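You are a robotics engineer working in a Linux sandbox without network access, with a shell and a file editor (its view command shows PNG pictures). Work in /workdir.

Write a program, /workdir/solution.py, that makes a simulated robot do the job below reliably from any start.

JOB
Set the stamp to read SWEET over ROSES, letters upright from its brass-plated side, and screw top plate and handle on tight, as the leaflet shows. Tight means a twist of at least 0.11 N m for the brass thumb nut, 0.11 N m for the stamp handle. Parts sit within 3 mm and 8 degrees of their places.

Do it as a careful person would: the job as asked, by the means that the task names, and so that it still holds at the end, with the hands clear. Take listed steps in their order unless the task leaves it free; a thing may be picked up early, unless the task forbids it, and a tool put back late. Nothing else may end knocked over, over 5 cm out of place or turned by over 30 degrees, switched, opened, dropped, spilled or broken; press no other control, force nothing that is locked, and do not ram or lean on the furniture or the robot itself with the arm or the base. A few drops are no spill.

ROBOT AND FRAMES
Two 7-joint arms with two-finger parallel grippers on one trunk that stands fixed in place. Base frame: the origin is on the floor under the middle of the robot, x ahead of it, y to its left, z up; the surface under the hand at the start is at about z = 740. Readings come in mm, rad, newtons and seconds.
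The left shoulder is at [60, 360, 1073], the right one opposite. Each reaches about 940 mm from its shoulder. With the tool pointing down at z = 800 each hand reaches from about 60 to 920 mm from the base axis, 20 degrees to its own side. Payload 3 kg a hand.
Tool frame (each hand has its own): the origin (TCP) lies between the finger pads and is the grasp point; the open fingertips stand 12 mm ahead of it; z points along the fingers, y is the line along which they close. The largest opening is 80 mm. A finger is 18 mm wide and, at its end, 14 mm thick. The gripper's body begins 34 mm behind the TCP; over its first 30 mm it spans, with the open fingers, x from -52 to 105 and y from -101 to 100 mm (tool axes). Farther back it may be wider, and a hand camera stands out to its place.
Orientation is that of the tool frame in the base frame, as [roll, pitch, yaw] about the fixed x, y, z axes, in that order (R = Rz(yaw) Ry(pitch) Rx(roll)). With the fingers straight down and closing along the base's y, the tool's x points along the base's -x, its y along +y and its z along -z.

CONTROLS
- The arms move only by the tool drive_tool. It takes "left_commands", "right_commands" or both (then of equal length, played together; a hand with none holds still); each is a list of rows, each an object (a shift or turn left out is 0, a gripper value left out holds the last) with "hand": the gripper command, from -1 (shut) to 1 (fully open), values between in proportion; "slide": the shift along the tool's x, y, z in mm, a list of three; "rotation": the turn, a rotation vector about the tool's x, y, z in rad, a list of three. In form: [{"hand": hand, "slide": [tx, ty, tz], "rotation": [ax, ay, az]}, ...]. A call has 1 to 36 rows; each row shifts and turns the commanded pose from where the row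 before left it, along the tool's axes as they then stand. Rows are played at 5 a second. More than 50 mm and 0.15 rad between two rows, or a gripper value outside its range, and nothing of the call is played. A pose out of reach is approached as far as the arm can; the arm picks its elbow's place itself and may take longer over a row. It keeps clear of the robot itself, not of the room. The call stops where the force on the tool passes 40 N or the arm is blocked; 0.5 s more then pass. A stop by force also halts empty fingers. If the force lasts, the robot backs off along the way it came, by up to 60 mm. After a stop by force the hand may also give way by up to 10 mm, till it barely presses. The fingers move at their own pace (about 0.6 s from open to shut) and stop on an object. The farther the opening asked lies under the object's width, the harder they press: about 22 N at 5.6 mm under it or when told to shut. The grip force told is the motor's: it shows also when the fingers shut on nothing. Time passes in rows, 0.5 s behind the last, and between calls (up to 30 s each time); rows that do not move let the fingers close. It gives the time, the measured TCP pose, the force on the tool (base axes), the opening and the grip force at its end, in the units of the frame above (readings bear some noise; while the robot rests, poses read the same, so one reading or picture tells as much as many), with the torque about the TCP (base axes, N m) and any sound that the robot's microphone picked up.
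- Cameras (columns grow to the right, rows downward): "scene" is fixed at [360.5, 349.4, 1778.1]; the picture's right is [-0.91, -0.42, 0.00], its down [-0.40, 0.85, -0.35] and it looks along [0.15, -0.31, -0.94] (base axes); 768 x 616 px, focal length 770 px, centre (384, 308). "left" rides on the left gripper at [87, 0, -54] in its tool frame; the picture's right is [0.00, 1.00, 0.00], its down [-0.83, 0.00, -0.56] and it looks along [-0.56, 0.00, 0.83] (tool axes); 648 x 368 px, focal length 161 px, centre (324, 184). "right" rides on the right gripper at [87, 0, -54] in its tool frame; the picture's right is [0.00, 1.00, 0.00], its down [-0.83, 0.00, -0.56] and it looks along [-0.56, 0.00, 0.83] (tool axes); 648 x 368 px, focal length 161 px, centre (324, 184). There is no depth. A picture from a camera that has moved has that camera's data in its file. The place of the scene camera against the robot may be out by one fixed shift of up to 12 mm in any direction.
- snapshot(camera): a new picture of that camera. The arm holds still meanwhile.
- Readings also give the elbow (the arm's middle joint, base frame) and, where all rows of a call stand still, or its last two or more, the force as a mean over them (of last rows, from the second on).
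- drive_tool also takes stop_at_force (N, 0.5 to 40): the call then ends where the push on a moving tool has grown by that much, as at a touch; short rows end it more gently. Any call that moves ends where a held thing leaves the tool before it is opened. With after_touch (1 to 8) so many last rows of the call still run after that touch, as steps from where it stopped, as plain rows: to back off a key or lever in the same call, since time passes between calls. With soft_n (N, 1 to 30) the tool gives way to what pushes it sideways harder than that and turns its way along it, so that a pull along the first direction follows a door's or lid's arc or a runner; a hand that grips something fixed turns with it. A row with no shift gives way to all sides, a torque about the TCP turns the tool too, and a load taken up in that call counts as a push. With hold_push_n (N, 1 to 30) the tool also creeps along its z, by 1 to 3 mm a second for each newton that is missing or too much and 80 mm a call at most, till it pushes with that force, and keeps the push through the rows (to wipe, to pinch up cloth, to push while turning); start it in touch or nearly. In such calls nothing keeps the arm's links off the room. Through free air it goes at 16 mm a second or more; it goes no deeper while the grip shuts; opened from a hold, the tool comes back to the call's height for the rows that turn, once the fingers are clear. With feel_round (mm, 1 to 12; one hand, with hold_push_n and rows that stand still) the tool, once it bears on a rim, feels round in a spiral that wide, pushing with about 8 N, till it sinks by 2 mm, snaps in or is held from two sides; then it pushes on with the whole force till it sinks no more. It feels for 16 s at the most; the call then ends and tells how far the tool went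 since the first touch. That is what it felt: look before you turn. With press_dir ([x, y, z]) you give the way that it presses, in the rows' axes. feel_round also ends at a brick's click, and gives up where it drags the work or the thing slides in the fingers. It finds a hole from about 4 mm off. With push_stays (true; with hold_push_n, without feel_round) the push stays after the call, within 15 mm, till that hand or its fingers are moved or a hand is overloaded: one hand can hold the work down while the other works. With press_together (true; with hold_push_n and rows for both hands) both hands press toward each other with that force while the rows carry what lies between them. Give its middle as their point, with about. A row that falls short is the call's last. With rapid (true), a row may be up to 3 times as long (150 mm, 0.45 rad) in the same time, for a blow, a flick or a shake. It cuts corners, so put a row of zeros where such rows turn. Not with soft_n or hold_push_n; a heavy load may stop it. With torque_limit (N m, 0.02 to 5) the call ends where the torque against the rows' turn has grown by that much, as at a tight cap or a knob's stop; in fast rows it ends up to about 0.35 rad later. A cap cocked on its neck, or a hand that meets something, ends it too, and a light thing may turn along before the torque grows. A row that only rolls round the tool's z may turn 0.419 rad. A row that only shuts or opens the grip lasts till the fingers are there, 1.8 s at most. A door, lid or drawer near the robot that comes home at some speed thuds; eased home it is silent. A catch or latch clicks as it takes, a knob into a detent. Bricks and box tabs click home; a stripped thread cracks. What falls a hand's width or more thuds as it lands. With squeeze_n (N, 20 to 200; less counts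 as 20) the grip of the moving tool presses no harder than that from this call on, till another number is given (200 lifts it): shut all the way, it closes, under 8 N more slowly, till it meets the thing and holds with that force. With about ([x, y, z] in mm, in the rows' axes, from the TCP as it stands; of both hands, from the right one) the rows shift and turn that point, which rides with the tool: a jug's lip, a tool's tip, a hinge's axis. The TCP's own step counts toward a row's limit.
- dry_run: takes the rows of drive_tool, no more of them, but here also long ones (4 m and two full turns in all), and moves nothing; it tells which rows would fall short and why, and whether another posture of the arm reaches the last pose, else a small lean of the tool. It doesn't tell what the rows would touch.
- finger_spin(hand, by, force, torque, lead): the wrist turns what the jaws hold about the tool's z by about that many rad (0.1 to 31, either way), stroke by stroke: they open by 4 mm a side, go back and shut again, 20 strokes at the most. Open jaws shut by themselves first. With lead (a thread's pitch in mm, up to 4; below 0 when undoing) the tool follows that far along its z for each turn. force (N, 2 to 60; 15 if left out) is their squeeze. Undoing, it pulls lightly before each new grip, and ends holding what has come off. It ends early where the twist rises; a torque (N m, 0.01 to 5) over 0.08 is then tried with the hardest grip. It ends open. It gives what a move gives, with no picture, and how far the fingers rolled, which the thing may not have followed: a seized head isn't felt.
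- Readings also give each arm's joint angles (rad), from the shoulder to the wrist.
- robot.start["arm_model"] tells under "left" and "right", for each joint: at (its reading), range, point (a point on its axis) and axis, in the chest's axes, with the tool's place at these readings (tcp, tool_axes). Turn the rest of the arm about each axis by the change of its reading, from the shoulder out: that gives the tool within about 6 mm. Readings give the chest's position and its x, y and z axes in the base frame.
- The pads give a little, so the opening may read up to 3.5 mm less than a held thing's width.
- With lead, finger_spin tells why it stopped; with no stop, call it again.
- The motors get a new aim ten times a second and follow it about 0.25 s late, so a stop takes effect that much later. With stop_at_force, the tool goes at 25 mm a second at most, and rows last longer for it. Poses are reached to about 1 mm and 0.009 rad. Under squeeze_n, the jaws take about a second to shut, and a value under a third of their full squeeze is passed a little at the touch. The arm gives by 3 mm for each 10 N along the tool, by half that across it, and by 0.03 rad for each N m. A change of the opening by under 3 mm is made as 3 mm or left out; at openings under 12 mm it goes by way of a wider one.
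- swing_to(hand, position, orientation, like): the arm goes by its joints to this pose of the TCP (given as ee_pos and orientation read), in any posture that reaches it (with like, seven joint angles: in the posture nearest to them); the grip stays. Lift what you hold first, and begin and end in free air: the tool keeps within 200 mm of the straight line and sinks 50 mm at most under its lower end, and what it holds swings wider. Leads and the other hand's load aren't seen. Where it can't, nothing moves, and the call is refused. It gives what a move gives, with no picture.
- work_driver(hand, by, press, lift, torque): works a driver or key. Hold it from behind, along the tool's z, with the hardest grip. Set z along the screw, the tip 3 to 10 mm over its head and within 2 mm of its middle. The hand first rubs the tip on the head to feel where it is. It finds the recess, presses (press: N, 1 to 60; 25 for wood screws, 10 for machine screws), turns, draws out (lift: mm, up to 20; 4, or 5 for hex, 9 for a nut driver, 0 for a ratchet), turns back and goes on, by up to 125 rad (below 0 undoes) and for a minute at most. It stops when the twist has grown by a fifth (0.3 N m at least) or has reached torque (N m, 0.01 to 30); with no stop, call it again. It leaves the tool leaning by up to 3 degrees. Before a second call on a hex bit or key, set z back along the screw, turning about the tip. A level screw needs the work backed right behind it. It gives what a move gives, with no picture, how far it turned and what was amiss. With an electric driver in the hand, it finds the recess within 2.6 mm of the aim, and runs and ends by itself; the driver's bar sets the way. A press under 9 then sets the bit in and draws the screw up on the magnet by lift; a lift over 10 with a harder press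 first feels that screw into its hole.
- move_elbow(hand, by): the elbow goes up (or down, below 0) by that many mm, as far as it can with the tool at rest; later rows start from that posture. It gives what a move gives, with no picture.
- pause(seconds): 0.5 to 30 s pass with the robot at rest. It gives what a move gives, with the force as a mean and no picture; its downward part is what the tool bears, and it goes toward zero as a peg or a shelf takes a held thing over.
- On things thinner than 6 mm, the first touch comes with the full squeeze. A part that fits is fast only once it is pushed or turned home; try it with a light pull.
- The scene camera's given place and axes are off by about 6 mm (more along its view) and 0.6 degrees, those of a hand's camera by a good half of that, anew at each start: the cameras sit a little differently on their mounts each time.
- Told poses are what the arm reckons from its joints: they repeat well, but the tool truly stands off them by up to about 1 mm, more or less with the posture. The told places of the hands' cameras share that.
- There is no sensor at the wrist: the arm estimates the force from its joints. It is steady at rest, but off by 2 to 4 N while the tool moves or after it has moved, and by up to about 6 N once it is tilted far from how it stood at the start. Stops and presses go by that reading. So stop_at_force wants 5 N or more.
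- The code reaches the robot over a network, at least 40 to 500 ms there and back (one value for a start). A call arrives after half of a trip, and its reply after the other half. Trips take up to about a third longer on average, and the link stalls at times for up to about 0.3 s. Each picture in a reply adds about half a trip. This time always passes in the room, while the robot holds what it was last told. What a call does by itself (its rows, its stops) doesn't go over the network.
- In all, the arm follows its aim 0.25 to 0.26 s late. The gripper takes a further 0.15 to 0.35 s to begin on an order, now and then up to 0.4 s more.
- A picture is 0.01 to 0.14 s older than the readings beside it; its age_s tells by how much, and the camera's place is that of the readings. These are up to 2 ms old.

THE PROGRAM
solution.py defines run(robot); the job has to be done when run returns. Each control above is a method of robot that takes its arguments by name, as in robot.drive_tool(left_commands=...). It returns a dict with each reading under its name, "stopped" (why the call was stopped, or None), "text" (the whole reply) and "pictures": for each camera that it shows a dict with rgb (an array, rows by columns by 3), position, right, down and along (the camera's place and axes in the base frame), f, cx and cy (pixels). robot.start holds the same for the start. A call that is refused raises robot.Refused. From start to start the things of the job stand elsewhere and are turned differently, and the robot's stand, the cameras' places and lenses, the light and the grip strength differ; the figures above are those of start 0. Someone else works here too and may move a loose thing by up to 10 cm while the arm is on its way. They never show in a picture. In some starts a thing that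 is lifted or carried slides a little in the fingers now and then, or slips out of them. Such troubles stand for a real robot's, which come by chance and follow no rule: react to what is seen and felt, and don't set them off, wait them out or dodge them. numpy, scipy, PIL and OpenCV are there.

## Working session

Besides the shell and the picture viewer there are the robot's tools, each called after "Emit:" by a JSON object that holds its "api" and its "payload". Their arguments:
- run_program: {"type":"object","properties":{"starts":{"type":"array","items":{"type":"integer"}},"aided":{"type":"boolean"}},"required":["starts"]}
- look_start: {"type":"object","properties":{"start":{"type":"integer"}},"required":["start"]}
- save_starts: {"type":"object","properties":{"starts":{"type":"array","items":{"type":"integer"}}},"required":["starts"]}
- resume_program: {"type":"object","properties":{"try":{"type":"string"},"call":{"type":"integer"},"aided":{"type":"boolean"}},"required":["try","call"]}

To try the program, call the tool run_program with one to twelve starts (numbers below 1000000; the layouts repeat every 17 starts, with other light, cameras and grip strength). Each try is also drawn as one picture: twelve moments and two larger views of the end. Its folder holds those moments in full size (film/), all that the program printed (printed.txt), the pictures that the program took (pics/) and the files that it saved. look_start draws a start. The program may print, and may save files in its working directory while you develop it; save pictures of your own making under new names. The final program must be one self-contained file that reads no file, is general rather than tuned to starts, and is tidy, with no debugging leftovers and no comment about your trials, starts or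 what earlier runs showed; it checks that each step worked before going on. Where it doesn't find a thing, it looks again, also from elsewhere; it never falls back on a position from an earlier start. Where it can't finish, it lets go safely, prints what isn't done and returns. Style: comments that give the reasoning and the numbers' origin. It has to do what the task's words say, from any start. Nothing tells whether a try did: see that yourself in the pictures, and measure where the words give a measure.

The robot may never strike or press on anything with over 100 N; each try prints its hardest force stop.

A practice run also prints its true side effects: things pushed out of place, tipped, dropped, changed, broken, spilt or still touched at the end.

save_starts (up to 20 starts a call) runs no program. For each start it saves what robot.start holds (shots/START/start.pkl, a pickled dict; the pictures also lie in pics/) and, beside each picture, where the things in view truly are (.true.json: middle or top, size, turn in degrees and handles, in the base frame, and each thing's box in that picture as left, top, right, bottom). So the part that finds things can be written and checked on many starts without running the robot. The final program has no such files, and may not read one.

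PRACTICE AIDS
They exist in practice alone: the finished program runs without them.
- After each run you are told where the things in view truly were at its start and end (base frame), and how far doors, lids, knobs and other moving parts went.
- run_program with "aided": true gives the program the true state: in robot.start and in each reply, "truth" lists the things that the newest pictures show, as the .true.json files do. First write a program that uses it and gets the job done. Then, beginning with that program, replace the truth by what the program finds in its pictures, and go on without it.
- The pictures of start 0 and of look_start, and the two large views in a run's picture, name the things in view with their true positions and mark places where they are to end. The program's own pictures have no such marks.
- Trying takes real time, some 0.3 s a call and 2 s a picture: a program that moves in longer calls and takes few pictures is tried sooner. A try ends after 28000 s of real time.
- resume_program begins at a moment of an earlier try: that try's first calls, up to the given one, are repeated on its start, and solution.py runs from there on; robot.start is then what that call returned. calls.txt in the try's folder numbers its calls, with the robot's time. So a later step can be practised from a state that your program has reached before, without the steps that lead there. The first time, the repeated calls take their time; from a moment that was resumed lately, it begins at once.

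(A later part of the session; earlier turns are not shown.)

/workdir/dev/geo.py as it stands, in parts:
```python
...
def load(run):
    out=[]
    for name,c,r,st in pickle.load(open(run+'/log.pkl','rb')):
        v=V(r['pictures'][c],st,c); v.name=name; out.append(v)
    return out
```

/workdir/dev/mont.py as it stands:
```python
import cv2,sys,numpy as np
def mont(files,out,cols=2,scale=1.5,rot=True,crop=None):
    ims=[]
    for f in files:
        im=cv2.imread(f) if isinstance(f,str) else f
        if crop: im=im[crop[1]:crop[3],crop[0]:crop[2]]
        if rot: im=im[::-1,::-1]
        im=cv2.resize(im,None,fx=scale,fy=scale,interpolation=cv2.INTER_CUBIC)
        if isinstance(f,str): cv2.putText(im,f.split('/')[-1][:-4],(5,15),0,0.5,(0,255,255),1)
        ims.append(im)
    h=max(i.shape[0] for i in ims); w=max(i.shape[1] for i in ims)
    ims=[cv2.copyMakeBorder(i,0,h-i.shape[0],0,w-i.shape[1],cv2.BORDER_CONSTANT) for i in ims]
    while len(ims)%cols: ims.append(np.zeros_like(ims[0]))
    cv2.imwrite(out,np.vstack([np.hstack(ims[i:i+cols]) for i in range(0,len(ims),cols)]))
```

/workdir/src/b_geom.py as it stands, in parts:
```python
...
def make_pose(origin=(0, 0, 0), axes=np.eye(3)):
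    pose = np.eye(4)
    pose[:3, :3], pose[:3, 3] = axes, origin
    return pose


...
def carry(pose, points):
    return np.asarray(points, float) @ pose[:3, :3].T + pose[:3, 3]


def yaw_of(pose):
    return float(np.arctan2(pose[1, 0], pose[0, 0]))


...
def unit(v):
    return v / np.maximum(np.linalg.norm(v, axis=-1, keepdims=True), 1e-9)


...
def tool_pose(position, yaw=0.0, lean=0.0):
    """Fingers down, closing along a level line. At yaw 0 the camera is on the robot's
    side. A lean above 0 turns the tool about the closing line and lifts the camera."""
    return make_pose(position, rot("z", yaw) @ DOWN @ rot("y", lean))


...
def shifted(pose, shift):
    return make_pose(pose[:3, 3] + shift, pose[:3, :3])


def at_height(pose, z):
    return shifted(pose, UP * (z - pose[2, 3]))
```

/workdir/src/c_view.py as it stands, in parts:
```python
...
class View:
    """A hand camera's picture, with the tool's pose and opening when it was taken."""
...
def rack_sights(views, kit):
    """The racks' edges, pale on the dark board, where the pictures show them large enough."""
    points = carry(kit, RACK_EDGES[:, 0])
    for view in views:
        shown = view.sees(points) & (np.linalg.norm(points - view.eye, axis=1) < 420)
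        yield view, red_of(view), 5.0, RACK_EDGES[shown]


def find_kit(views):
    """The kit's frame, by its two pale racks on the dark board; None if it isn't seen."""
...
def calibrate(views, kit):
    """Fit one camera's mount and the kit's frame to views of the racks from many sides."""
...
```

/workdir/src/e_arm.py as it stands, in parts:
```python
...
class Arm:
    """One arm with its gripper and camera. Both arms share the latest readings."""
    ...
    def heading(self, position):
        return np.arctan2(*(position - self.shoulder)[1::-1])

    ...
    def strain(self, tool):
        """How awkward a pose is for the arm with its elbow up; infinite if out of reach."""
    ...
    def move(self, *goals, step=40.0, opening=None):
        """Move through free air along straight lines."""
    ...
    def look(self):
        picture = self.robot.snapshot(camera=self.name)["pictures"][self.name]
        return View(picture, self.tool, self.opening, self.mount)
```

```bash
cd /workdir; df -h . | tail -1; du -sh runs shots; cat runs/002_start0/pics/003_right.json; python3 - <<'E'
import pickle
for s in range(17):
    d=pickle.load(open(f'shots/{s}/start.pkl','rb'))
    print(s,d['left_ee_pos'],d['left_orientation'],d['right_ee_pos'],d['right_orientation'],d['chest position'])
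E
```

```text
/dev/vda        252G  1.6G   80G   2% /
167M	runs
69M	shots
{"position": [514.2, 38.6, 1003.4], "right": [-0.0007, 1.0, -0.0006], "down": [0.8272, 0.0009, 0.5619], "along": [0.5619, -0.0001, -0.8272], "f": 161.4, "cx": 324.0, "cy": 184.0, "age_s": 0.053}0 [422.2, 334.1, 1077.1] [3.142, 0.0, -3.142] [622.1, -156.6, 997.9] [-3.141, 0.0, 3.141] [-0.1, -0.1, 1072.9]
1 [487.5, 406.3, 1042.3] [3.142, 0.0, 3.142] [407.5, -49.7, 1095.7] [-3.142, 0.0, -3.141] [-0.2, 0.0, 1073.1]
2 [600.8, 272.3, 1057.2] [-3.141, 0.0, 3.141] [502.1, -320.9, 1024.1] [-3.141, 0.0, 3.142] [0.0, 0.2, 1073.0]
3 [505.3, 285.2, 1043.1] [-3.141, 0.0, 3.141] [556.4, -159.6, 997.9] [-3.141, 0.0, 3.141] [-0.0, 0.1, 1073.0]
4 [610.2, 266.3, 1051.0] [-3.14, -0.002, -3.138] [635.4, -289.7, 1075.1] [-3.138, 0.002, 3.141] [0.0, -0.1, 1072.8]
5 [596.9, 205.8, 1008.2] [3.141, 0.0, 3.142] [607.0, -286.5, 1094.0] [3.142, 0.001, 3.141] [0.0, 0.1, 1073.2]
6 [279.4, 718.6, 1011.1] [3.141, 0.005, -3.14] [480.8, -65.3, 1023.7] [3.142, 0.0, -3.141] [-0.2, 0.1, 1073.0]
7 [579.6, 219.4, 1045.2] [-3.141, 0.0, -3.142] [666.6, -208.6, 1045.2] [-3.14, 0.0, -3.138] [-0.2, -0.0, 1073.1]
8 [511.7, 168.8, 1053.4] [-3.141, 0.0, 3.142] [561.3, -229.0, 1101.1] [-3.142, 0.0, -3.141] [-0.1, 0.0, 1073.1]
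9 [546.7, 266.6, 1066.5] [-3.141, 0.0, 3.141] [639.3, -271.9, 1089.6] [3.14, 0.0, 3.141] [0.0, -0.0, 1073.0]
10 [480.7, 205.0, 1091.1] [-3.142, 0.0, 3.141] [567.8, -349.9, 1006.5] [3.138, 0.002, 3.14] [-0.1, 0.2, 1073.1]
11 [593.9, 335.3, 1027.1] [-3.141, 0.0, -3.141] [530.5, -198.9, 1099.8] [-3.141, 0.002, -3.142] [0.1, 0.1, 1073.0]
12 [547.8, 370.7, 1086.2] [3.141, 0.002, -3.141] [594.5, -124.3, 1013.4] [-3.141, -0.002, -3.141] [0.0, 0.1, 1072.8]
13 [510.1, 242.3, 1087.4] [3.141, 0.0, 3.141] [536.3, -211.4, 1085.5] [-3.142, 0.0, -3.141] [0.1, 0.1, 1073.2]
14 [536.4, 281.4, 1097.7] [-3.141, 0.0, -3.14] [603.3, -305.1, 1009.1] [3.141, 0.0, -3.14] [-0.2, 0.2, 1073.1]
15 [549.5, 307.5, 1000.7] [-3.141, 0.0, -3.142] [595.0, -185.1, 1038.0] [-3.142, 0.002, -3.141] [-0.2, -0.0, 1073.0]
16 [544.4, 404.4, 1027.2] [3.142, 0.0, 3.141] [407.3, -52.2, 1090.5] [-3.141, 0.0, 3.141] [0.0, -0.0, 1072.9]
```

```bash
cd /workdir; cat > dev/x_survey.py <<'E'

def park(arm):
    arm.move(tool_pose((380, arm.side * 480, 1000)))

def within_reach(arm, pose):
    for _ in range(60):
        if arm.strain(pose) < 1.5:
            break
        pose = shifted(pose, 10 * unit((arm.shoulder - pose[:3, 3]) * (1, 1, 0)))
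    return pose

def job(robot):
    readings = dict(robot.start)
    arms = [Arm(robot, name, readings) for name in ("left", "right")]
    for arm in arms:
        arm.move(tool_pose((480, arm.side * 220, 1000), 0, 0.2))
    views = [arm.look() for arm in arms]
    kit = find_kit(views)
    print('kit', None if kit is None else (kit[:3, 3], yaw_of(kit)))
    for arm in arms:
        park(arm)
    for arm in arms:
        views = []
        for x, y, z, yaw, lean in ((-200, 290, 160, 0, 0), (-200, 90, 160, 0, 0), (-60, 90, 160, 0, 0), (50, 90, 160, 0, 0),
                (50, 290, 160, 0, 0), (-60, 290, 160, 0, 0), (-10, 187, 110, 1.4, 0), (-40, 187, 110, 0, 0.4), (0, 187, 110, 0, -0.4), (-10, 187, 110, -1.4, 0)):
            p = kit[:3, 3] + (x, arm.side * y, z)
            pose = within_reach(arm, tool_pose(p, arm.heading(p) * (yaw != 0) + yaw * arm.side, lean))
            arm.move(pose)
            views.append(arm.look())
        arm.mount, k, share = calibrate(views, kit)
        print(arm.name, arm.mount[:3], arm.mount[3:] * 1000, k[:3, 3], round(yaw_of(k), 4), round(share, 2), readings['clock'])
        arm.move(at_height(arm.tool, 950))
        park(arm)
E
cat > dev/hooks.py <<'E'


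# ---- development hooks ----
import pickle as _pickle, traceback as _tb
np.set_printoptions(suppress=True, precision=2, linewidth=170)
_LOG = []
def _look(self):
    reply = self.robot.snapshot(camera=self.name)
    picture = reply["pictures"][self.name]
    meta = {k: v for k, v in picture.items() if k != "rgb"}
    _LOG.append(dict(arm=self.name, meta=meta, png=cv2.imencode(".png", picture["rgb"])[1], tool=self.tool, opening=self.opening,
                     mount=np.array(self.mount), truth=reply.get("truth"), clock=self.readings["clock"],
                     who=[f.name for f in _tb.extract_stack()[-5:-1]], joints=self.readings[self.name + "_joint angles"]))
    return View(picture, self.tool, self.opening, self.mount)
Arm.look = _look
_run = job if "job" in globals() else run
def run(robot):
    try:
        _run(robot)
    finally:
        _pickle.dump(_LOG, open("log.pkl", "wb"))
E
cat src/a_head.py src/b_geom.py src/c_view.py src/e_arm.py dev/x_survey.py dev/hooks.py > solution.py
```

```text
(no output)
```

Emit:
{"api": "run_program", "payload": {"starts": [17,19,23], "aided": true}}

```text
start 17: the program ran to its end; ended at 61 s after 50 calls; force stops 0; side effects: none; picture: runs/010_start17/film.png
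truly, at the start (base frame, mm): letter block middle [553.0, -195.0, 765.0], turned 14.0 degrees; letter block middle [730.0, 209.0, 765.0], turned 90.0 degrees; letter block middle [787.0, -243.0, 749.0], turned 18.0 degrees; letter block middle [665.0, 391.0, 756.0], turned -176.0 degrees; letter block middle [538.0, 191.0, 765.0], turned 25.0 degrees; letter block middle [411.0, -111.0, 756.0], turned -4.0 degrees; letter block middle [453.0, -154.0, 756.0], turned 135.0 degrees; letter block middle [576.0, 165.0, 765.0], turned 82.0 degrees; letter block middle [427.0, -228.0, 756.0], turned 120.0 degrees; letter block middle [543.0, 246.0, 765.0], turned -95.0 degrees; clear top plate middle [547.0, 40.0, 764.0], turned -90.0 degrees; brass thumb nut middle [470.0, -58.0, 747.0], turned 144.0 degrees; brass thumb nut middle [597.0, 329.0, 756.0], turned -45.0 degrees; stamp handle middle [698.0, -238.0, 762.0], turned 159.0 degrees; stamp holder middle [672.0, 40.0, 773.0], turned -90.0 degrees; stamp project board middle [617.0, 40.0, 748.0], turned -90.0 degrees
truly, at the end (base frame, mm): letter block middle [553.0, -195.0, 765.0], turned 14.0 degrees; letter block middle [730.0, 209.0, 765.0], turned 90.0 degrees; letter block middle [787.0, -243.0, 749.0], turned 18.0 degrees; letter block middle [665.0, 391.0, 756.0], turned -176.0 degrees; letter block middle [538.0, 191.0, 765.0], turned 25.0 degrees; letter block middle [411.0, -111.0, 756.0], turned -4.0 degrees; letter block middle [453.0, -154.0, 756.0], turned 135.0 degrees; letter block middle [576.0, 165.0, 765.0], turned 82.0 degrees; letter block middle [427.0, -228.0, 756.0], turned 120.0 degrees; letter block middle [543.0, 246.0, 765.0], turned -95.0 degrees; clear top plate middle [547.0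, 40.0, 764.0], turned -90.0 degrees; brass thumb nut middle [470.0, -58.0, 747.0], turned 144.0 degrees; brass thumb nut middle [597.0, 329.0, 756.0], turned -45.0 degrees; stamp handle middle [698.0, -238.0, 762.0], turned 159.0 degrees; floral cloth middle [744.0, -475.0, 766.0], its own corners [[787.0, -520.0, 740.0], [697.0, -614.0, 758.0], [612.0, -395.0, 740.0], [759.0, -293.0, 740.0]], 29% lying open
kit (array([670.33,  38.25, 739.73]), 0.0067907081146737465)
left [ 0.42 -0.7   4.5 ] [-6.52 -1.85  1.5 ] [671.41  39.21 739.22] -0.0005 0.9 30.3
right [0.48 0.15 0.7 ] [-0.77  5.47  0.12] [672.19  40.25 739.82] 0.0006 0.98 56.4

start 19: the program ran to its end; ended at 83 s after 50 calls; force stops 0; side effects: none; picture: runs/010_start19/film.png
truly, at the start (base frame, mm): letter block middle [456.0, -238.0, 756.0], turned 96.0 degrees; letter block middle [561.0, 150.0, 765.0], turned 3.0 degrees; letter block middle [767.0, -380.0, 749.0], turned -36.0 degrees; letter block middle [613.0, 116.0, 765.0], turned -180.0 degrees; letter block middle [599.0, 75.0, 765.0], turned 92.0 degrees; letter block middle [595.0, -290.0, 765.0], turned 167.0 degrees; letter block middle [518.0, -210.0, 756.0], turned -21.0 degrees; letter block middle [790.0, 100.0, 765.0], turned -16.0 degrees; letter block middle [648.0, -268.0, 765.0], turned -178.0 degrees; letter block middle [778.0, -172.0, 765.0], turned 73.0 degrees; clear top plate middle [613.0, -116.0, 763.0], turned 83.0 degrees; brass thumb nut middle [559.0, 230.0, 756.0], turned -21.0 degrees; brass thumb nut middle [746.0, 298.0, 747.0], turned 57.0 degrees; stamp handle middle [476.0, -134.0, 753.0], turned -9.0 degrees; stamp holder middle [722.0, -60.0, 773.0], turned -90.0 degrees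; stamp project board middle [667.0, -60.0, 748.0], turned -90.0 degrees
truly, at the end (base frame, mm): letter block middle [456.0, -238.0, 756.0], turned 96.0 degrees; letter block middle [561.0, 150.0, 765.0], turned 3.0 degrees; letter block middle [767.0, -380.0, 749.0], turned -36.0 degrees; letter block middle [613.0, 116.0, 765.0], turned -180.0 degrees; letter block middle [599.0, 75.0, 765.0], turned 92.0 degrees; letter block middle [595.0, -290.0, 765.0], turned 167.0 degrees; letter block middle [518.0, -210.0, 756.0], turned -21.0 degrees; letter block middle [790.0, 100.0, 765.0], turned -16.0 degrees; letter block middle [648.0, -268.0, 765.0], turned -178.0 degrees; letter block middle [778.0, -172.0, 765.0], turned 73.0 degrees; clear top plate middle [613.0, -116.0, 763.0], turned 83.0 degrees; brass thumb nut middle [559.0, 230.0, 756.0], turned -21.0 degrees; brass thumb nut middle [746.0, 298.0, 747.0], turned 57.0 degrees; stamp handle middle [476.0, -134.0, 753.0], turned -9.0 degrees
kit (array([721.99, -56.23, 740.67]), 0.010358297974143942)
left [-1.49  3.69  1.83] [ 2.44 -6.05 -3.85] [722.96 -59.92 740.06] 0.0004 0.98 40.8
right [-2.31  0.53  8.65] [-2.72  1.34  0.12] [722.37 -59.45 741.46] 0.0 0.9 76.4

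start 23: the program crashed; ended at 11 s after 6 calls; force stops 0; side effects: none; picture: runs/010_start23/film.png
truly, at the start (base frame, mm): letter block middle [591.0, -89.0, 765.0], turned 97.0 degrees; letter block middle [682.0, 375.0, 765.0], turned -45.0 degrees; letter block middle [839.0, 56.0, 765.0], turned 4.0 degrees; letter block middle [723.0, 411.0, 765.0], turned -119.0 degrees; letter block middle [730.0, 503.0, 756.0], turned -87.0 degrees; letter block middle [836.0, -11.0, 765.0], turned 4.0 degrees; letter block middle [544.0, 38.0, 756.0], turned -28.0 degrees; letter block middle [662.0, 243.0, 765.0], turned 63.0 degrees; letter block middle [840.0, -130.0, 765.0], turned -151.0 degrees; letter block middle [546.0, 301.0, 749.0], turned -170.0 degrees; clear top plate middle [647.0, 140.0, 764.0], turned -90.0 degrees; brass thumb nut middle [621.0, 421.0, 756.0], turned 126.0 degrees; brass thumb nut middle [684.0, 316.0, 756.0], turned 149.0 degrees; stamp handle middle [665.0, 24.0, 763.0], turned 93.0 degrees; stamp holder middle [772.0, 140.0, 773.0], turned -90.0 degrees; stamp project board middle [717.0, 140.0, 748.0], turned -90.0 degrees
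truly, at the end (base frame, mm): letter block middle [591.0, -89.0, 765.0], turned 97.0 degrees; letter block middle [682.0, 375.0, 765.0], turned -45.0 degrees; letter block middle [839.0, 56.0, 765.0], turned 4.0 degrees; letter block middle [723.0, 411.0, 765.0], turned -119.0 degrees; letter block middle [730.0, 503.0, 756.0], turned -87.0 degrees; letter block middle [836.0, -11.0, 765.0], turned 4.0 degrees; letter block middle [544.0, 38.0, 756.0], turned -28.0 degrees; letter block middle [662.0, 243.0, 765.0], turned 63.0 degrees; letter block middle [840.0, -130.0, 765.0], turned -151.0 degrees; letter block middle [546.0, 301.0, 749.0], turned -170.0 degrees; clear top plate middle [647.0, 140.0, 764.0], turned -90.0 degrees; brass thumb nut middle [621.0, 421.0, 756.0], turned 126.0 degrees; brass thumb nut middle [684.0, 316.0, 756.0], turned 149.0 degrees; stamp handle middle [665.0, 24.0, 763.0], turned 93.0 degrees
kit None
Traceback (most recent call last):
  File "solution.py", line 579, in run
    _run(robot)
    ~~~~^^^^^^^
  File "solution.py", line 553, in job
    p = kit[:3, 3] + (x, arm.side * y, z)
        ~~~^^^^^^^
TypeError: 'NoneType' object is not subscriptable
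```

```bash
cd /workdir; cat > dev/lib.py <<'E'
import sys,pickle,time,os,glob,json
SRC=[f for f in sorted(glob.glob('/workdir/src/*.py'))]
exec(''.join(open(f).read() for f in SRC))
sys.path.insert(0,'/workdir/dev')
from mont import mont
np.set_printoptions(suppress=True,precision=2,linewidth=170)
def load(run):
    if not os.path.exists(run): run=sorted(glob.glob(f'/workdir/runs/{run}'))[-1]
    out=[]
    for r in pickle.load(open(run+'/log.pkl','rb')):
        p=dict(r['meta']); p['rgb']=cv2.imdecode(r['png'],1)
        v=View(p,r['tool'],r['opening'],r['mount']); v.arm=r['arm']; v.truth=r['truth']; v.who=r['who']; v.clock=r['clock']; v.joints=r['joints']
        out.append(v)
    return out
def bgr(v): return np.ascontiguousarray(v.rgb[...,::-1])
E
python3 - <<'E'
exec(open('dev/lib.py').read())
V=load('010_start23'); mont([bgr(v) for v in V],'viz/a.png',2,1.3)
E
```

```text
(no output)
```

View /workdir/viz/a.png

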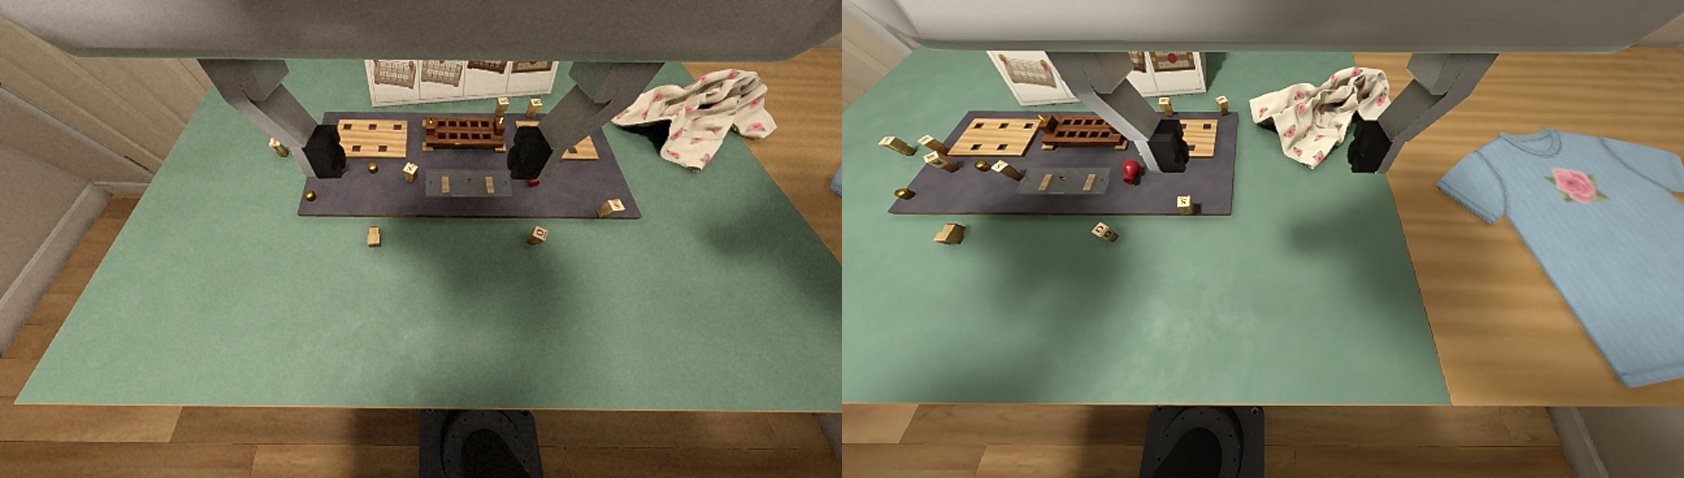

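```bash
cd /workdir; python3 - <<'E'
exec(open('dev/lib.py').read())
V=load('010_start17'); mont([bgr(v) for v in V[12:]],'viz/a.png',3,1.0)
E
```

```text
(no output)
```

View /workdir/viz/a.png

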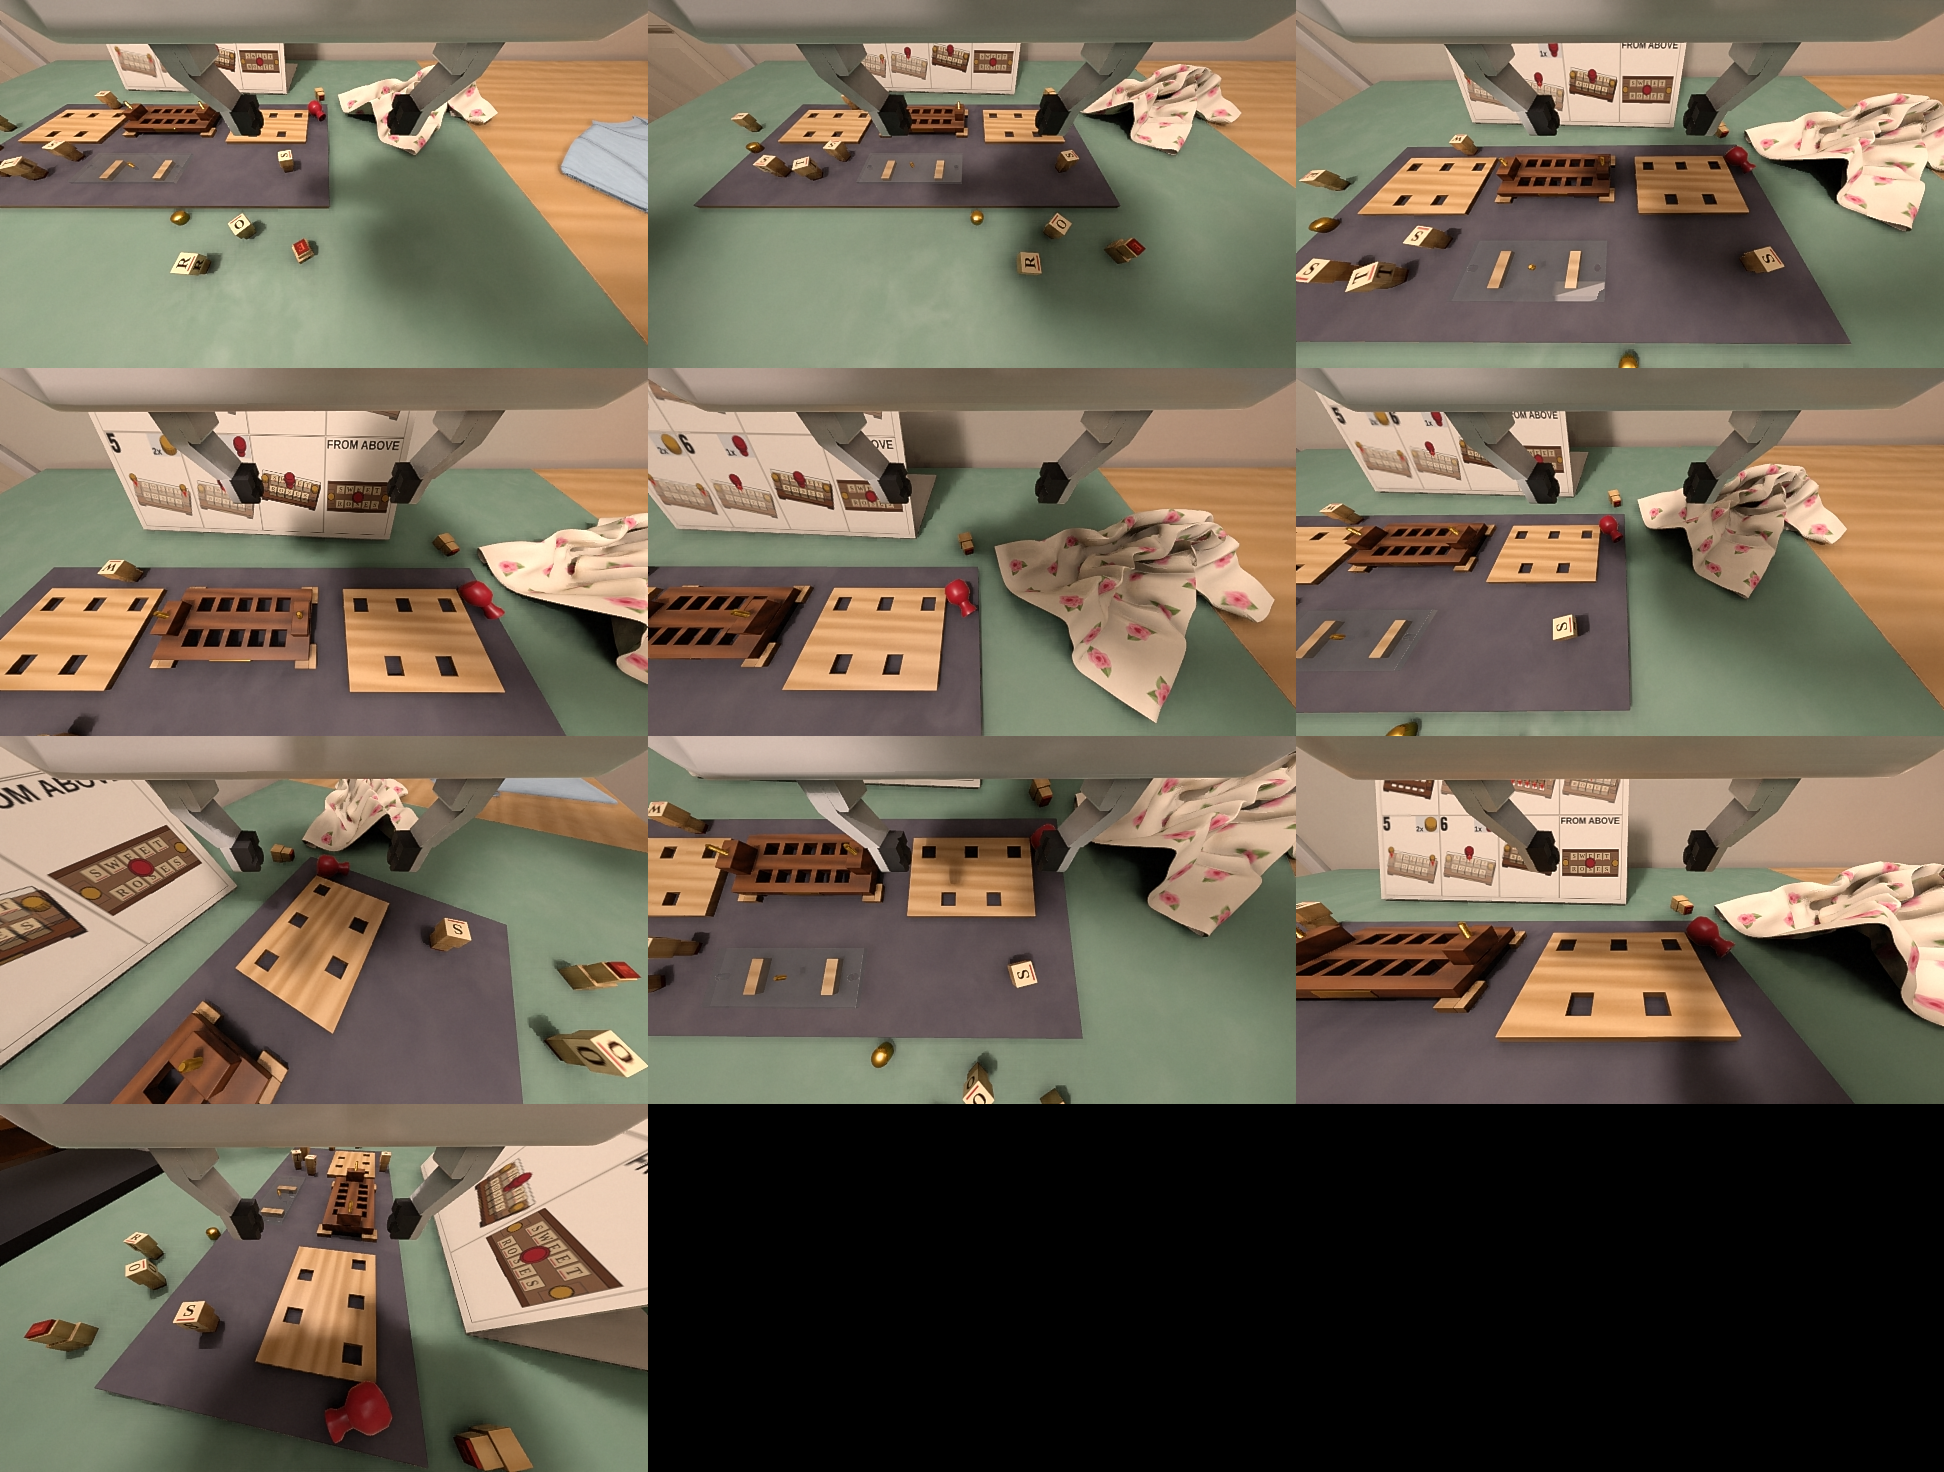

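```bash
cd /workdir; sed -i 's/axis=1) < 420)/axis=1) < 480)/' src/c_view.py
python3 - <<'E'
s=open('dev/x_survey.py').read()
s=s.replace("(480, arm.side * 220, 1000)","(560, arm.side * 220, 1000)")
s=s.replace("""        arm.move(at_height(arm.tool, 950))
""","""        things = {}
        for r in _LOG:
            for t in r['truth']:
                if t['name'] in ('letter block', 'brass thumb nut', 'stamp handle', 'clear top plate'):
                    if not any(np.linalg.norm(np.subtract(t['centre'], c)) < 5 for c in things):
                        things[tuple(t['centre'])] = t
        for c, t in sorted(things.items()):
            if (c[1] - kit[1, 3] + 1) * arm.side < 0:
                continue
            c = np.array(c)
            top = max(t['foot_top_z'][1], 775) if t['tilt'] in (0, 180) else 775
            opts = []
            for k in range(4):
                for lean in (0, -.3, .3):
                    yaw = np.radians(t['yaw']) + k * np.pi / 2
                    g = tool_pose((c[0], c[1], top), yaw, lean)
                    p = g @ make_pose((0, 0, -55))
                    far = carry(p, [(105, 0, -54), (0, 100, -60), (0, -100, -60), (-52, 0, -60)])[:, 0].max() - kit[0, 3]
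                    if far > 150 and abs(c[1] - kit[1, 3]) < 300 and c[0] - kit[0, 3] < 140: continue
                    opts.append((arm.strain(p) + abs(lean) * 3 + 0.1 * ((k + int(c[0])) % 4), p))
            cost, p = min(opts, key=lambda o: o[0])
            if cost > 5: print('skip', c); continue
            try:
                arm.move(at_height(arm.tool, 870), at_height(p, 870), p, opening=50)
                arm.look()
            except Mishap as e:
                print(c, e)
        arm.move(at_height(arm.tool, 950), opening=80)
""")
open('dev/x_survey.py','w').write(s)
E
cat src/a_head.py src/b_geom.py src/c_view.py src/e_arm.py dev/x_survey.py dev/hooks.py > solution.py
```

```text
(no output)
```

Emit:
{"api": "run_program", "payload": {"starts": [34,36,40,43,44,39], "aided": true}}

```text
start 34: the program ran to its end; ended at 115 s after 78 calls; force stops 0; side effects: none; picture: runs/011_start34/film.png
truly, at the start (base frame, mm): letter block middle [553.0, -195.0, 765.0], turned 14.0 degrees; letter block middle [730.0, 209.0, 765.0], turned 90.0 degrees; letter block middle [787.0, -243.0, 749.0], turned 18.0 degrees; letter block middle [665.0, 391.0, 756.0], turned -176.0 degrees; letter block middle [538.0, 191.0, 765.0], turned 25.0 degrees; letter block middle [411.0, -111.0, 756.0], turned -4.0 degrees; letter block middle [453.0, -154.0, 756.0], turned 135.0 degrees; letter block middle [576.0, 165.0, 765.0], turned 82.0 degrees; letter block middle [427.0, -228.0, 756.0], turned 120.0 degrees; letter block middle [543.0, 246.0, 765.0], turned -95.0 degrees; clear top plate middle [547.0, 40.0, 764.0], turned -90.0 degrees; brass thumb nut middle [470.0, -58.0, 747.0], turned 144.0 degrees; brass thumb nut middle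 [597.0, 329.0, 756.0], turned -45.0 degrees; stamp handle middle [698.0, -238.0, 762.0], turned 159.0 degrees; stamp project board middle [617.0, 40.0, 748.0], turned -90.0 degrees; stamp holder middle [672.0, 40.0, 773.0], turned -90.0 degrees
truly, at the end (base frame, mm): letter block middle [553.0, -195.0, 765.0], turned 14.0 degrees; letter block middle [730.0, 209.0, 765.0], turned 90.0 degrees; letter block middle [665.0, 391.0, 756.0], turned -176.0 degrees; letter block middle [538.0, 191.0, 765.0], turned 25.0 degrees; letter block middle [411.0, -111.0, 756.0], turned -4.0 degrees; letter block middle [453.0, -154.0, 756.0], turned 135.0 degrees; letter block middle [576.0, 165.0, 765.0], turned 82.0 degrees; letter block middle [427.0, -228.0, 756.0], turned 120.0 degrees; letter block middle [543.0, 246.0, 765.0], turned -95.0 degrees; clear top plate middle [547.0, 40.0, 764.0], turned -90.0 degrees; brass thumb nut middle [470.0, -58.0, 747.0], turned 144.0 degrees; brass thumb nut middle [597.0, 329.0, 756.0], turned -45.0 degrees; floral cloth middle [744.0, -475.0, 766.0], its own corners [[787.0, -520.0, 740.0], [697.0, -614.0, 758.0], [612.0, -395.0, 740.0], [759.0, -293.0, 740.0]], 29% lying open
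kit (array([669.51,  39.22, 740.09]), -0.004866153000106251)
left [1.96 1.67 0.57] [-2.7   0.47  0.28] [673.46  40.65 740.73] 0.0015 0.95 32.1
right [ 0.45  3.6  -4.42] [ 2.57 -2.48  3.65] [672.56  40.5  740.39] -0.0009 0.98 89.8

start 36: the program ran to its end; ended at 120 s after 78 calls; force stops 0; side effects: none; picture: runs/011_start36/film.png
truly, at the start (base frame, mm): letter block middle [456.0, -238.0, 756.0], turned 96.0 degrees; letter block middle [561.0, 150.0, 765.0], turned 3.0 degrees; letter block middle [767.0, -380.0, 749.0], turned -36.0 degrees; letter block middle [613.0, 116.0, 765.0], turned -180.0 degrees; letter block middle [599.0, 75.0, 765.0], turned 92.0 degrees; letter block middle [595.0, -290.0, 765.0], turned 167.0 degrees; letter block middle [518.0, -210.0, 756.0], turned -21.0 degrees; letter block middle [790.0, 100.0, 765.0], turned -16.0 degrees; letter block middle [648.0, -268.0, 765.0], turned -178.0 degrees; letter block middle [778.0, -172.0, 765.0], turned 73.0 degrees; clear top plate middle [613.0, -116.0, 763.0], turned 83.0 degrees; brass thumb nut middle [559.0, 230.0, 756.0], turned -21.0 degrees; brass thumb nut middle [746.0, 298.0, 747.0], turned 57.0 degrees; stamp handle middle [476.0, -134.0, 753.0], turned -9.0 degrees; stamp project board middle [667.0, -60.0, 748.0], turned -90.0 degrees; stamp holder middle [722.0, -60.0, 773.0], turned -90.0 degrees
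truly, at the end (base frame, mm): letter block middle [456.0, -238.0, 756.0], turned 96.0 degrees; letter block middle [561.0, 150.0, 765.0], turned 3.0 degrees; letter block middle [767.0, -380.0, 749.0], turned -36.0 degrees; letter block middle [613.0, 116.0, 765.0], turned -180.0 degrees; letter block middle [599.0, 75.0, 765.0], turned 92.0 degrees; letter block middle [595.0, -290.0, 765.0], turned 167.0 degrees; letter block middle [518.0, -210.0, 756.0], turned -21.0 degrees; letter block middle [790.0, 100.0, 765.0], turned -16.0 degrees; letter block middle [648.0, -268.0, 765.0], turned -178.0 degrees; letter block middle [778.0, -172.0, 765.0], turned 73.0 degrees; clear top plate middle [613.0, -116.0, 763.0], turned 83.0 degrees; brass thumb nut middle [559.0, 230.0, 756.0], turned -21.0 degrees; brass thumb nut middle [746.0, 298.0, 747.0], turned 57.0 degrees; stamp handle middle [476.0, -134.0, 753.0], turned -9.0 degrees
kit (array([720.55, -58.88, 742.16]), -0.010183426204044083)
left [ 0.58 -4.58 -2.06] [-3.84 -1.3  -7.25] [722.   -59.4  739.42] 0.0009 0.97 32.0
right [0.3  4.24 5.3 ] [ 7.29 -1.73 -0.96] [721.85 -59.42 738.58] 0.0009 0.93 81.5

start 40: the program ran to its end; ended at 147 s after 76 calls; force stops 0; side effects: none; picture: runs/011_start40/film.png
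truly, at the start (base frame, mm): letter block middle [591.0, -89.0, 765.0], turned 97.0 degrees; letter block middle [682.0, 375.0, 765.0], turned -45.0 degrees; letter block middle [839.0, 56.0, 765.0], turned 5.0 degrees; letter block middle [723.0, 411.0, 765.0], turned -119.0 degrees; letter block middle [730.0, 503.0, 756.0], turned -87.0 degrees; letter block middle [836.0, -11.0, 765.0], turned 4.0 degrees; letter block middle [544.0, 38.0, 756.0], turned -28.0 degrees; letter block middle [662.0, 243.0, 765.0], turned 63.0 degrees; letter block middle [840.0, -130.0, 765.0], turned -151.0 degrees; letter block middle [545.0, 301.0, 749.0], turned -170.0 degrees; clear top plate middle [647.0, 140.0, 764.0], turned -90.0 degrees; brass thumb nut middle [621.0, 421.0, 756.0], turned 126.0 degrees; brass thumb nut middle [684.0, 316.0, 756.0], turned 149.0 degrees; stamp handle middle [665.0, 24.0, 763.0], turned 93.0 degrees; stamp project board middle [717.0, 140.0, 748.0], turned -90.0 degrees; stamp holder middle [772.0, 140.0, 773.0], turned -90.0 degrees
truly, at the end (base frame, mm): letter block middle [591.0, -89.0, 765.0], turned 97.0 degrees; letter block middle [682.0, 375.0, 765.0], turned -45.0 degrees; letter block middle [839.0, 56.0, 765.0], turned 5.0 degrees; letter block middle [723.0, 411.0, 765.0], turned -119.0 degrees; letter block middle [730.0, 503.0, 756.0], turned -87.0 degrees; letter block middle [836.0, -11.0, 765.0], turned 4.0 degrees; letter block middle [544.0, 38.0, 756.0], turned -28.0 degrees; letter block middle [662.0, 243.0, 765.0], turned 63.0 degrees; letter block middle [840.0, -130.0, 765.0], turned -151.0 degrees; letter block middle [545.0, 301.0, 749.0], turned -170.0 degrees; clear top plate middle [647.0, 140.0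, 764.0], turned -90.0 degrees; brass thumb nut middle [621.0, 421.0, 756.0], turned 126.0 degrees; brass thumb nut middle [684.0, 316.0, 756.0], turned 149.0 degrees; stamp handle middle [665.0, 24.0, 763.0], turned 93.0 degrees
kit (array([772.59, 138.94, 736.65]), -0.0024164795675518515)
left [ 0.01 -1.52 -3.27] [-4.91 -0.98  1.9 ] [771.94 138.99 740.12] -0.001 0.95 42.8
right [-0.92  1.89 -0.24] [-1.41  5.75 -5.9 ] [772.13 140.24 739.62] 0.0011 0.98 114.4
skip [839.  56. 765.]

start 43: the program ran to its end; ended at 109 s after 78 calls; force stops 0; side effects: none; picture: runs/011_start43/film.png
truly, at the start (base frame, mm): letter block middle [908.0, -245.0, 756.0], turned 20.0 degrees; letter block middle [609.0, 335.0, 749.0], turned 150.0 degrees; letter block middle [776.0, -301.0, 765.0], turned -32.0 degrees; letter block middle [632.0, 187.0, 765.0], turned 75.0 degrees; letter block middle [778.0, 264.0, 765.0], turned -24.0 degrees; letter block middle [502.0, -230.0, 756.0], turned 25.0 degrees; letter block middle [640.0, -128.0, 765.0], turned -116.0 degrees; letter block middle [744.0, -116.0, 765.0], turned 0.0 degrees; letter block middle [783.0, -86.0, 765.0], turned 99.0 degrees; letter block middle [694.0, 259.0, 765.0], turned -172.0 degrees; clear top plate middle [622.0, 20.0, 762.0], turned 89.0 degrees; brass thumb nut middle [635.0, 270.0, 756.0], turned -174.0 degrees; brass thumb nut middle [787.0, 102.0, 756.0], turned 47.0 degrees; stamp handle middle [579.0, -239.0, 763.0], turned -159.0 degrees; stamp holder middle [722.0, -10.0, 773.0], turned -90.0 degrees; stamp project board middle [667.0, -10.0, 748.0], turned -90.0 degrees
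truly, at the end (base frame, mm): letter block middle [908.0, -245.0, 756.0], turned 20.0 degrees; letter block middle [609.0, 335.0, 749.0], turned 150.0 degrees; letter block middle [776.0, -301.0, 765.0], turned -32.0 degrees; letter block middle [632.0, 187.0, 765.0], turned 75.0 degrees; letter block middle [778.0, 264.0, 765.0], turned -24.0 degrees; letter block middle [502.0, -230.0, 756.0], turned 25.0 degrees; letter block middle [640.0, -128.0, 765.0], turned -116.0 degrees; letter block middle [744.0, -116.0, 765.0], turned 0.0 degrees; letter block middle [783.0, -86.0, 765.0], turned 99.0 degrees; letter block middle [694.0, 259.0, 765.0], turned -172.0 degrees; clear top plate middle [622.0, 20.0, 762.0], turned 89.0 degrees; brass thumb nut middle [635.0, 270.0, 756.0], turned -174.0 degrees; brass thumb nut middle [787.0, 102.0, 756.0], turned 47.0 degrees; stamp handle middle [629.0, -213.0, 762.0], turned -9.0 degrees
kit (array([725.77,  -7.2 , 734.97]), -0.011274569793639071)
left [-1.67 -1.58 -2.01] [ 4.79 -6.26  1.37] [721.41  -9.43 739.52] 0.0004 0.94 29.8
right [-1.39 -0.06 -4.39] [ 1.05 -1.51  5.28] [722.   -9.9 739. ] -0.001 0.97 87.6

start 44: the program ran to its end; ended at 122 s after 78 calls; force stops 0; side effects: none; picture: runs/011_start44/film.png
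truly, at the start (base frame, mm): letter block middle [741.0, -239.0, 765.0], turned 40.0 degrees; letter block middle [653.0, 209.0, 765.0], turned -13.0 degrees; letter block middle [467.0, -203.0, 749.0], turned 34.0 degrees; letter block middle [555.0, 202.0, 765.0], turned -68.0 degrees; letter block middle [709.0, 302.0, 756.0], turned 174.0 degrees; letter block middle [459.0, -296.0, 749.0], turned 157.0 degrees; letter block middle [599.0, -151.0, 765.0], turned -1.0 degrees; letter block middle [506.0, 109.0, 765.0], turned 166.0 degrees; letter block middle [597.0, -196.0, 765.0], turned 54.0 degrees; letter block middle [619.0, 44.0, 765.0], turned -107.0 degrees; clear top plate middle [547.0, -60.0, 764.0], turned -90.0 degrees; brass thumb nut middle [609.0, 225.0, 756.0], turned -107.0 degrees; brass thumb nut middle [450.0, -135.0, 747.0], turned 99.0 degrees; stamp handle middle [408.0, 71.0, 753.0], turned -7.0 degrees; stamp holder middle [672.0, -60.0, 773.0], turned -90.0 degrees; stamp project board middle [617.0, -60.0, 748.0], turned -90.0 degrees
truly, at the end (base frame, mm): letter block middle [741.0, -239.0, 765.0], turned 40.0 degrees; letter block middle [653.0, 209.0, 765.0], turned -13.0 degrees; letter block middle [467.0, -203.0, 749.0], turned 34.0 degrees; letter block middle [555.0, 202.0, 765.0], turned -68.0 degrees; letter block middle [709.0, 302.0, 756.0], turned 174.0 degrees; letter block middle [459.0, -296.0, 749.0], turned 157.0 degrees; letter block middle [599.0, -151.0, 765.0], turned -1.0 degrees; letter block middle [506.0, 109.0, 765.0], turned 166.0 degrees; letter block middle [597.0, -196.0, 765.0], turned 54.0 degrees; letter block middle [619.0, 44.0, 765.0], turned -107.0 degrees; clear top plate middle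 [547.0, -60.0, 764.0], turned -90.0 degrees; brass thumb nut middle [609.0, 225.0, 756.0], turned -107.0 degrees; brass thumb nut middle [450.0, -135.0, 747.0], turned 99.0 degrees; stamp handle middle [408.0, 71.0, 753.0], turned -7.0 degrees; floral cloth middle [744.0, -575.0, 766.0], its own corners [[788.0, -619.0, 740.0], [697.0, -713.0, 758.0], [613.0, -495.0, 740.0], [759.0, -393.0, 740.0]], 29% lying open
kit (array([675.74, -62.04, 736.96]), 0.0037479067465045037)
left [-1.77  1.15  9.28] [ 3.06  0.61 -1.16] [672.29 -60.2  738.91] 0.0004 0.95 32.1
right [ 0.72 -2.67 -2.94] [1.62 6.86 1.79] [671.56 -58.96 738.72] 0.0004 0.93 89.5

start 39: the program ran to its end; ended at 140 s after 78 calls; force stops 0; side effects: none; picture: runs/011_start39/film.png
truly, at the start (base frame, mm): letter block middle [418.0, -122.0, 756.0], turned -66.0 degrees; letter block middle [623.0, 94.0, 765.0], turned 129.0 degrees; letter block middle [469.0, -245.0, 749.0], turned 30.0 degrees; letter block middle [579.0, 202.0, 765.0], turned -144.0 degrees; letter block middle [877.0, 242.0, 756.0], turned 53.0 degrees; letter block middle [730.0, 137.0, 765.0], turned -137.0 degrees; letter block middle [845.0, -283.0, 756.0], turned 148.0 degrees; letter block middle [710.0, 334.0, 756.0], turned 22.0 degrees; letter block middle [540.0, -276.0, 765.0], turned -53.0 degrees; letter block middle [721.0, -165.0, 765.0], turned 84.0 degrees; clear top plate middle [547.0, -10.0, 764.0], turned -90.0 degrees; brass thumb nut middle [780.0, 236.0, 747.0], turned -31.0 degrees; brass thumb nut middle [518.0, 164.0, 756.0], turned -22.0 degrees; stamp handle middle [541.0, -227.0, 763.0], turned 14.0 degrees; floral cloth middle [744.0, -525.0, 766.0], its own corners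 [[788.0, -569.0, 740.0], [697.0, -663.0, 758.0], [612.0, -445.0, 740.0], [759.0, -343.0, 740.0]], 29% lying open; stamp project board middle [617.0, -10.0, 748.0], turned -90.0 degrees
truly, at the end (base frame, mm): letter block middle [418.0, -122.0, 756.0], turned -66.0 degrees; letter block middle [623.0, 94.0, 765.0], turned 129.0 degrees; letter block middle [469.0, -245.0, 749.0], turned 30.0 degrees; letter block middle [579.0, 202.0, 765.0], turned -144.0 degrees; letter block middle [877.0, 242.0, 756.0], turned 53.0 degrees; letter block middle [730.0, 137.0, 765.0], turned -137.0 degrees; letter block middle [845.0, -283.0, 756.0], turned 148.0 degrees; letter block middle [710.0, 334.0, 756.0], turned 22.0 degrees; letter block middle [540.0, -276.0, 765.0], turned -53.0 degrees; letter block middle [721.0, -165.0, 765.0], turned 84.0 degrees; clear top plate middle [547.0, -10.0, 764.0], turned -90.0 degrees; brass thumb nut middle [780.0, 236.0, 747.0], turned -31.0 degrees; brass thumb nut middle [518.0, 164.0, 756.0], turned -22.0 degrees; stamp handle middle [541.0, -227.0, 763.0], turned 14.0 degrees; floral cloth middle [744.0, -525.0, 766.0], its own corners [[788.0, -569.0, 740.0], [697.0, -663.0, 758.0], [612.0, -445.0, 740.0], [759.0, -343.0, 740.0]], 29% lying open
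kit (array([672.01,  -8.09, 743.62]), -0.0061035878812636364)
left [-3.35 -1.23 -2.36] [ 3.13  2.18 -6.23] [672.81 -10.69 740.06] -0.0014 0.97 41.4
right [-1.97  0.37  8.38] [1.16 2.56 1.27] [672.13  -9.64 739.55] -0.0002 0.96 106.6
```

```bash
cd /workdir; python3 - <<'E'
exec(open('dev/lib.py').read())
ims=[]
for s in (34,36,43,44,39,40):
    V=load(f'011_start{s}')
    ims+=[bgr(v)[150:330,224:424] for v in V if v.opening<60]
print(len(ims)); mont(ims,'viz/a.png',10,0.95)
E
```

```text
83
```

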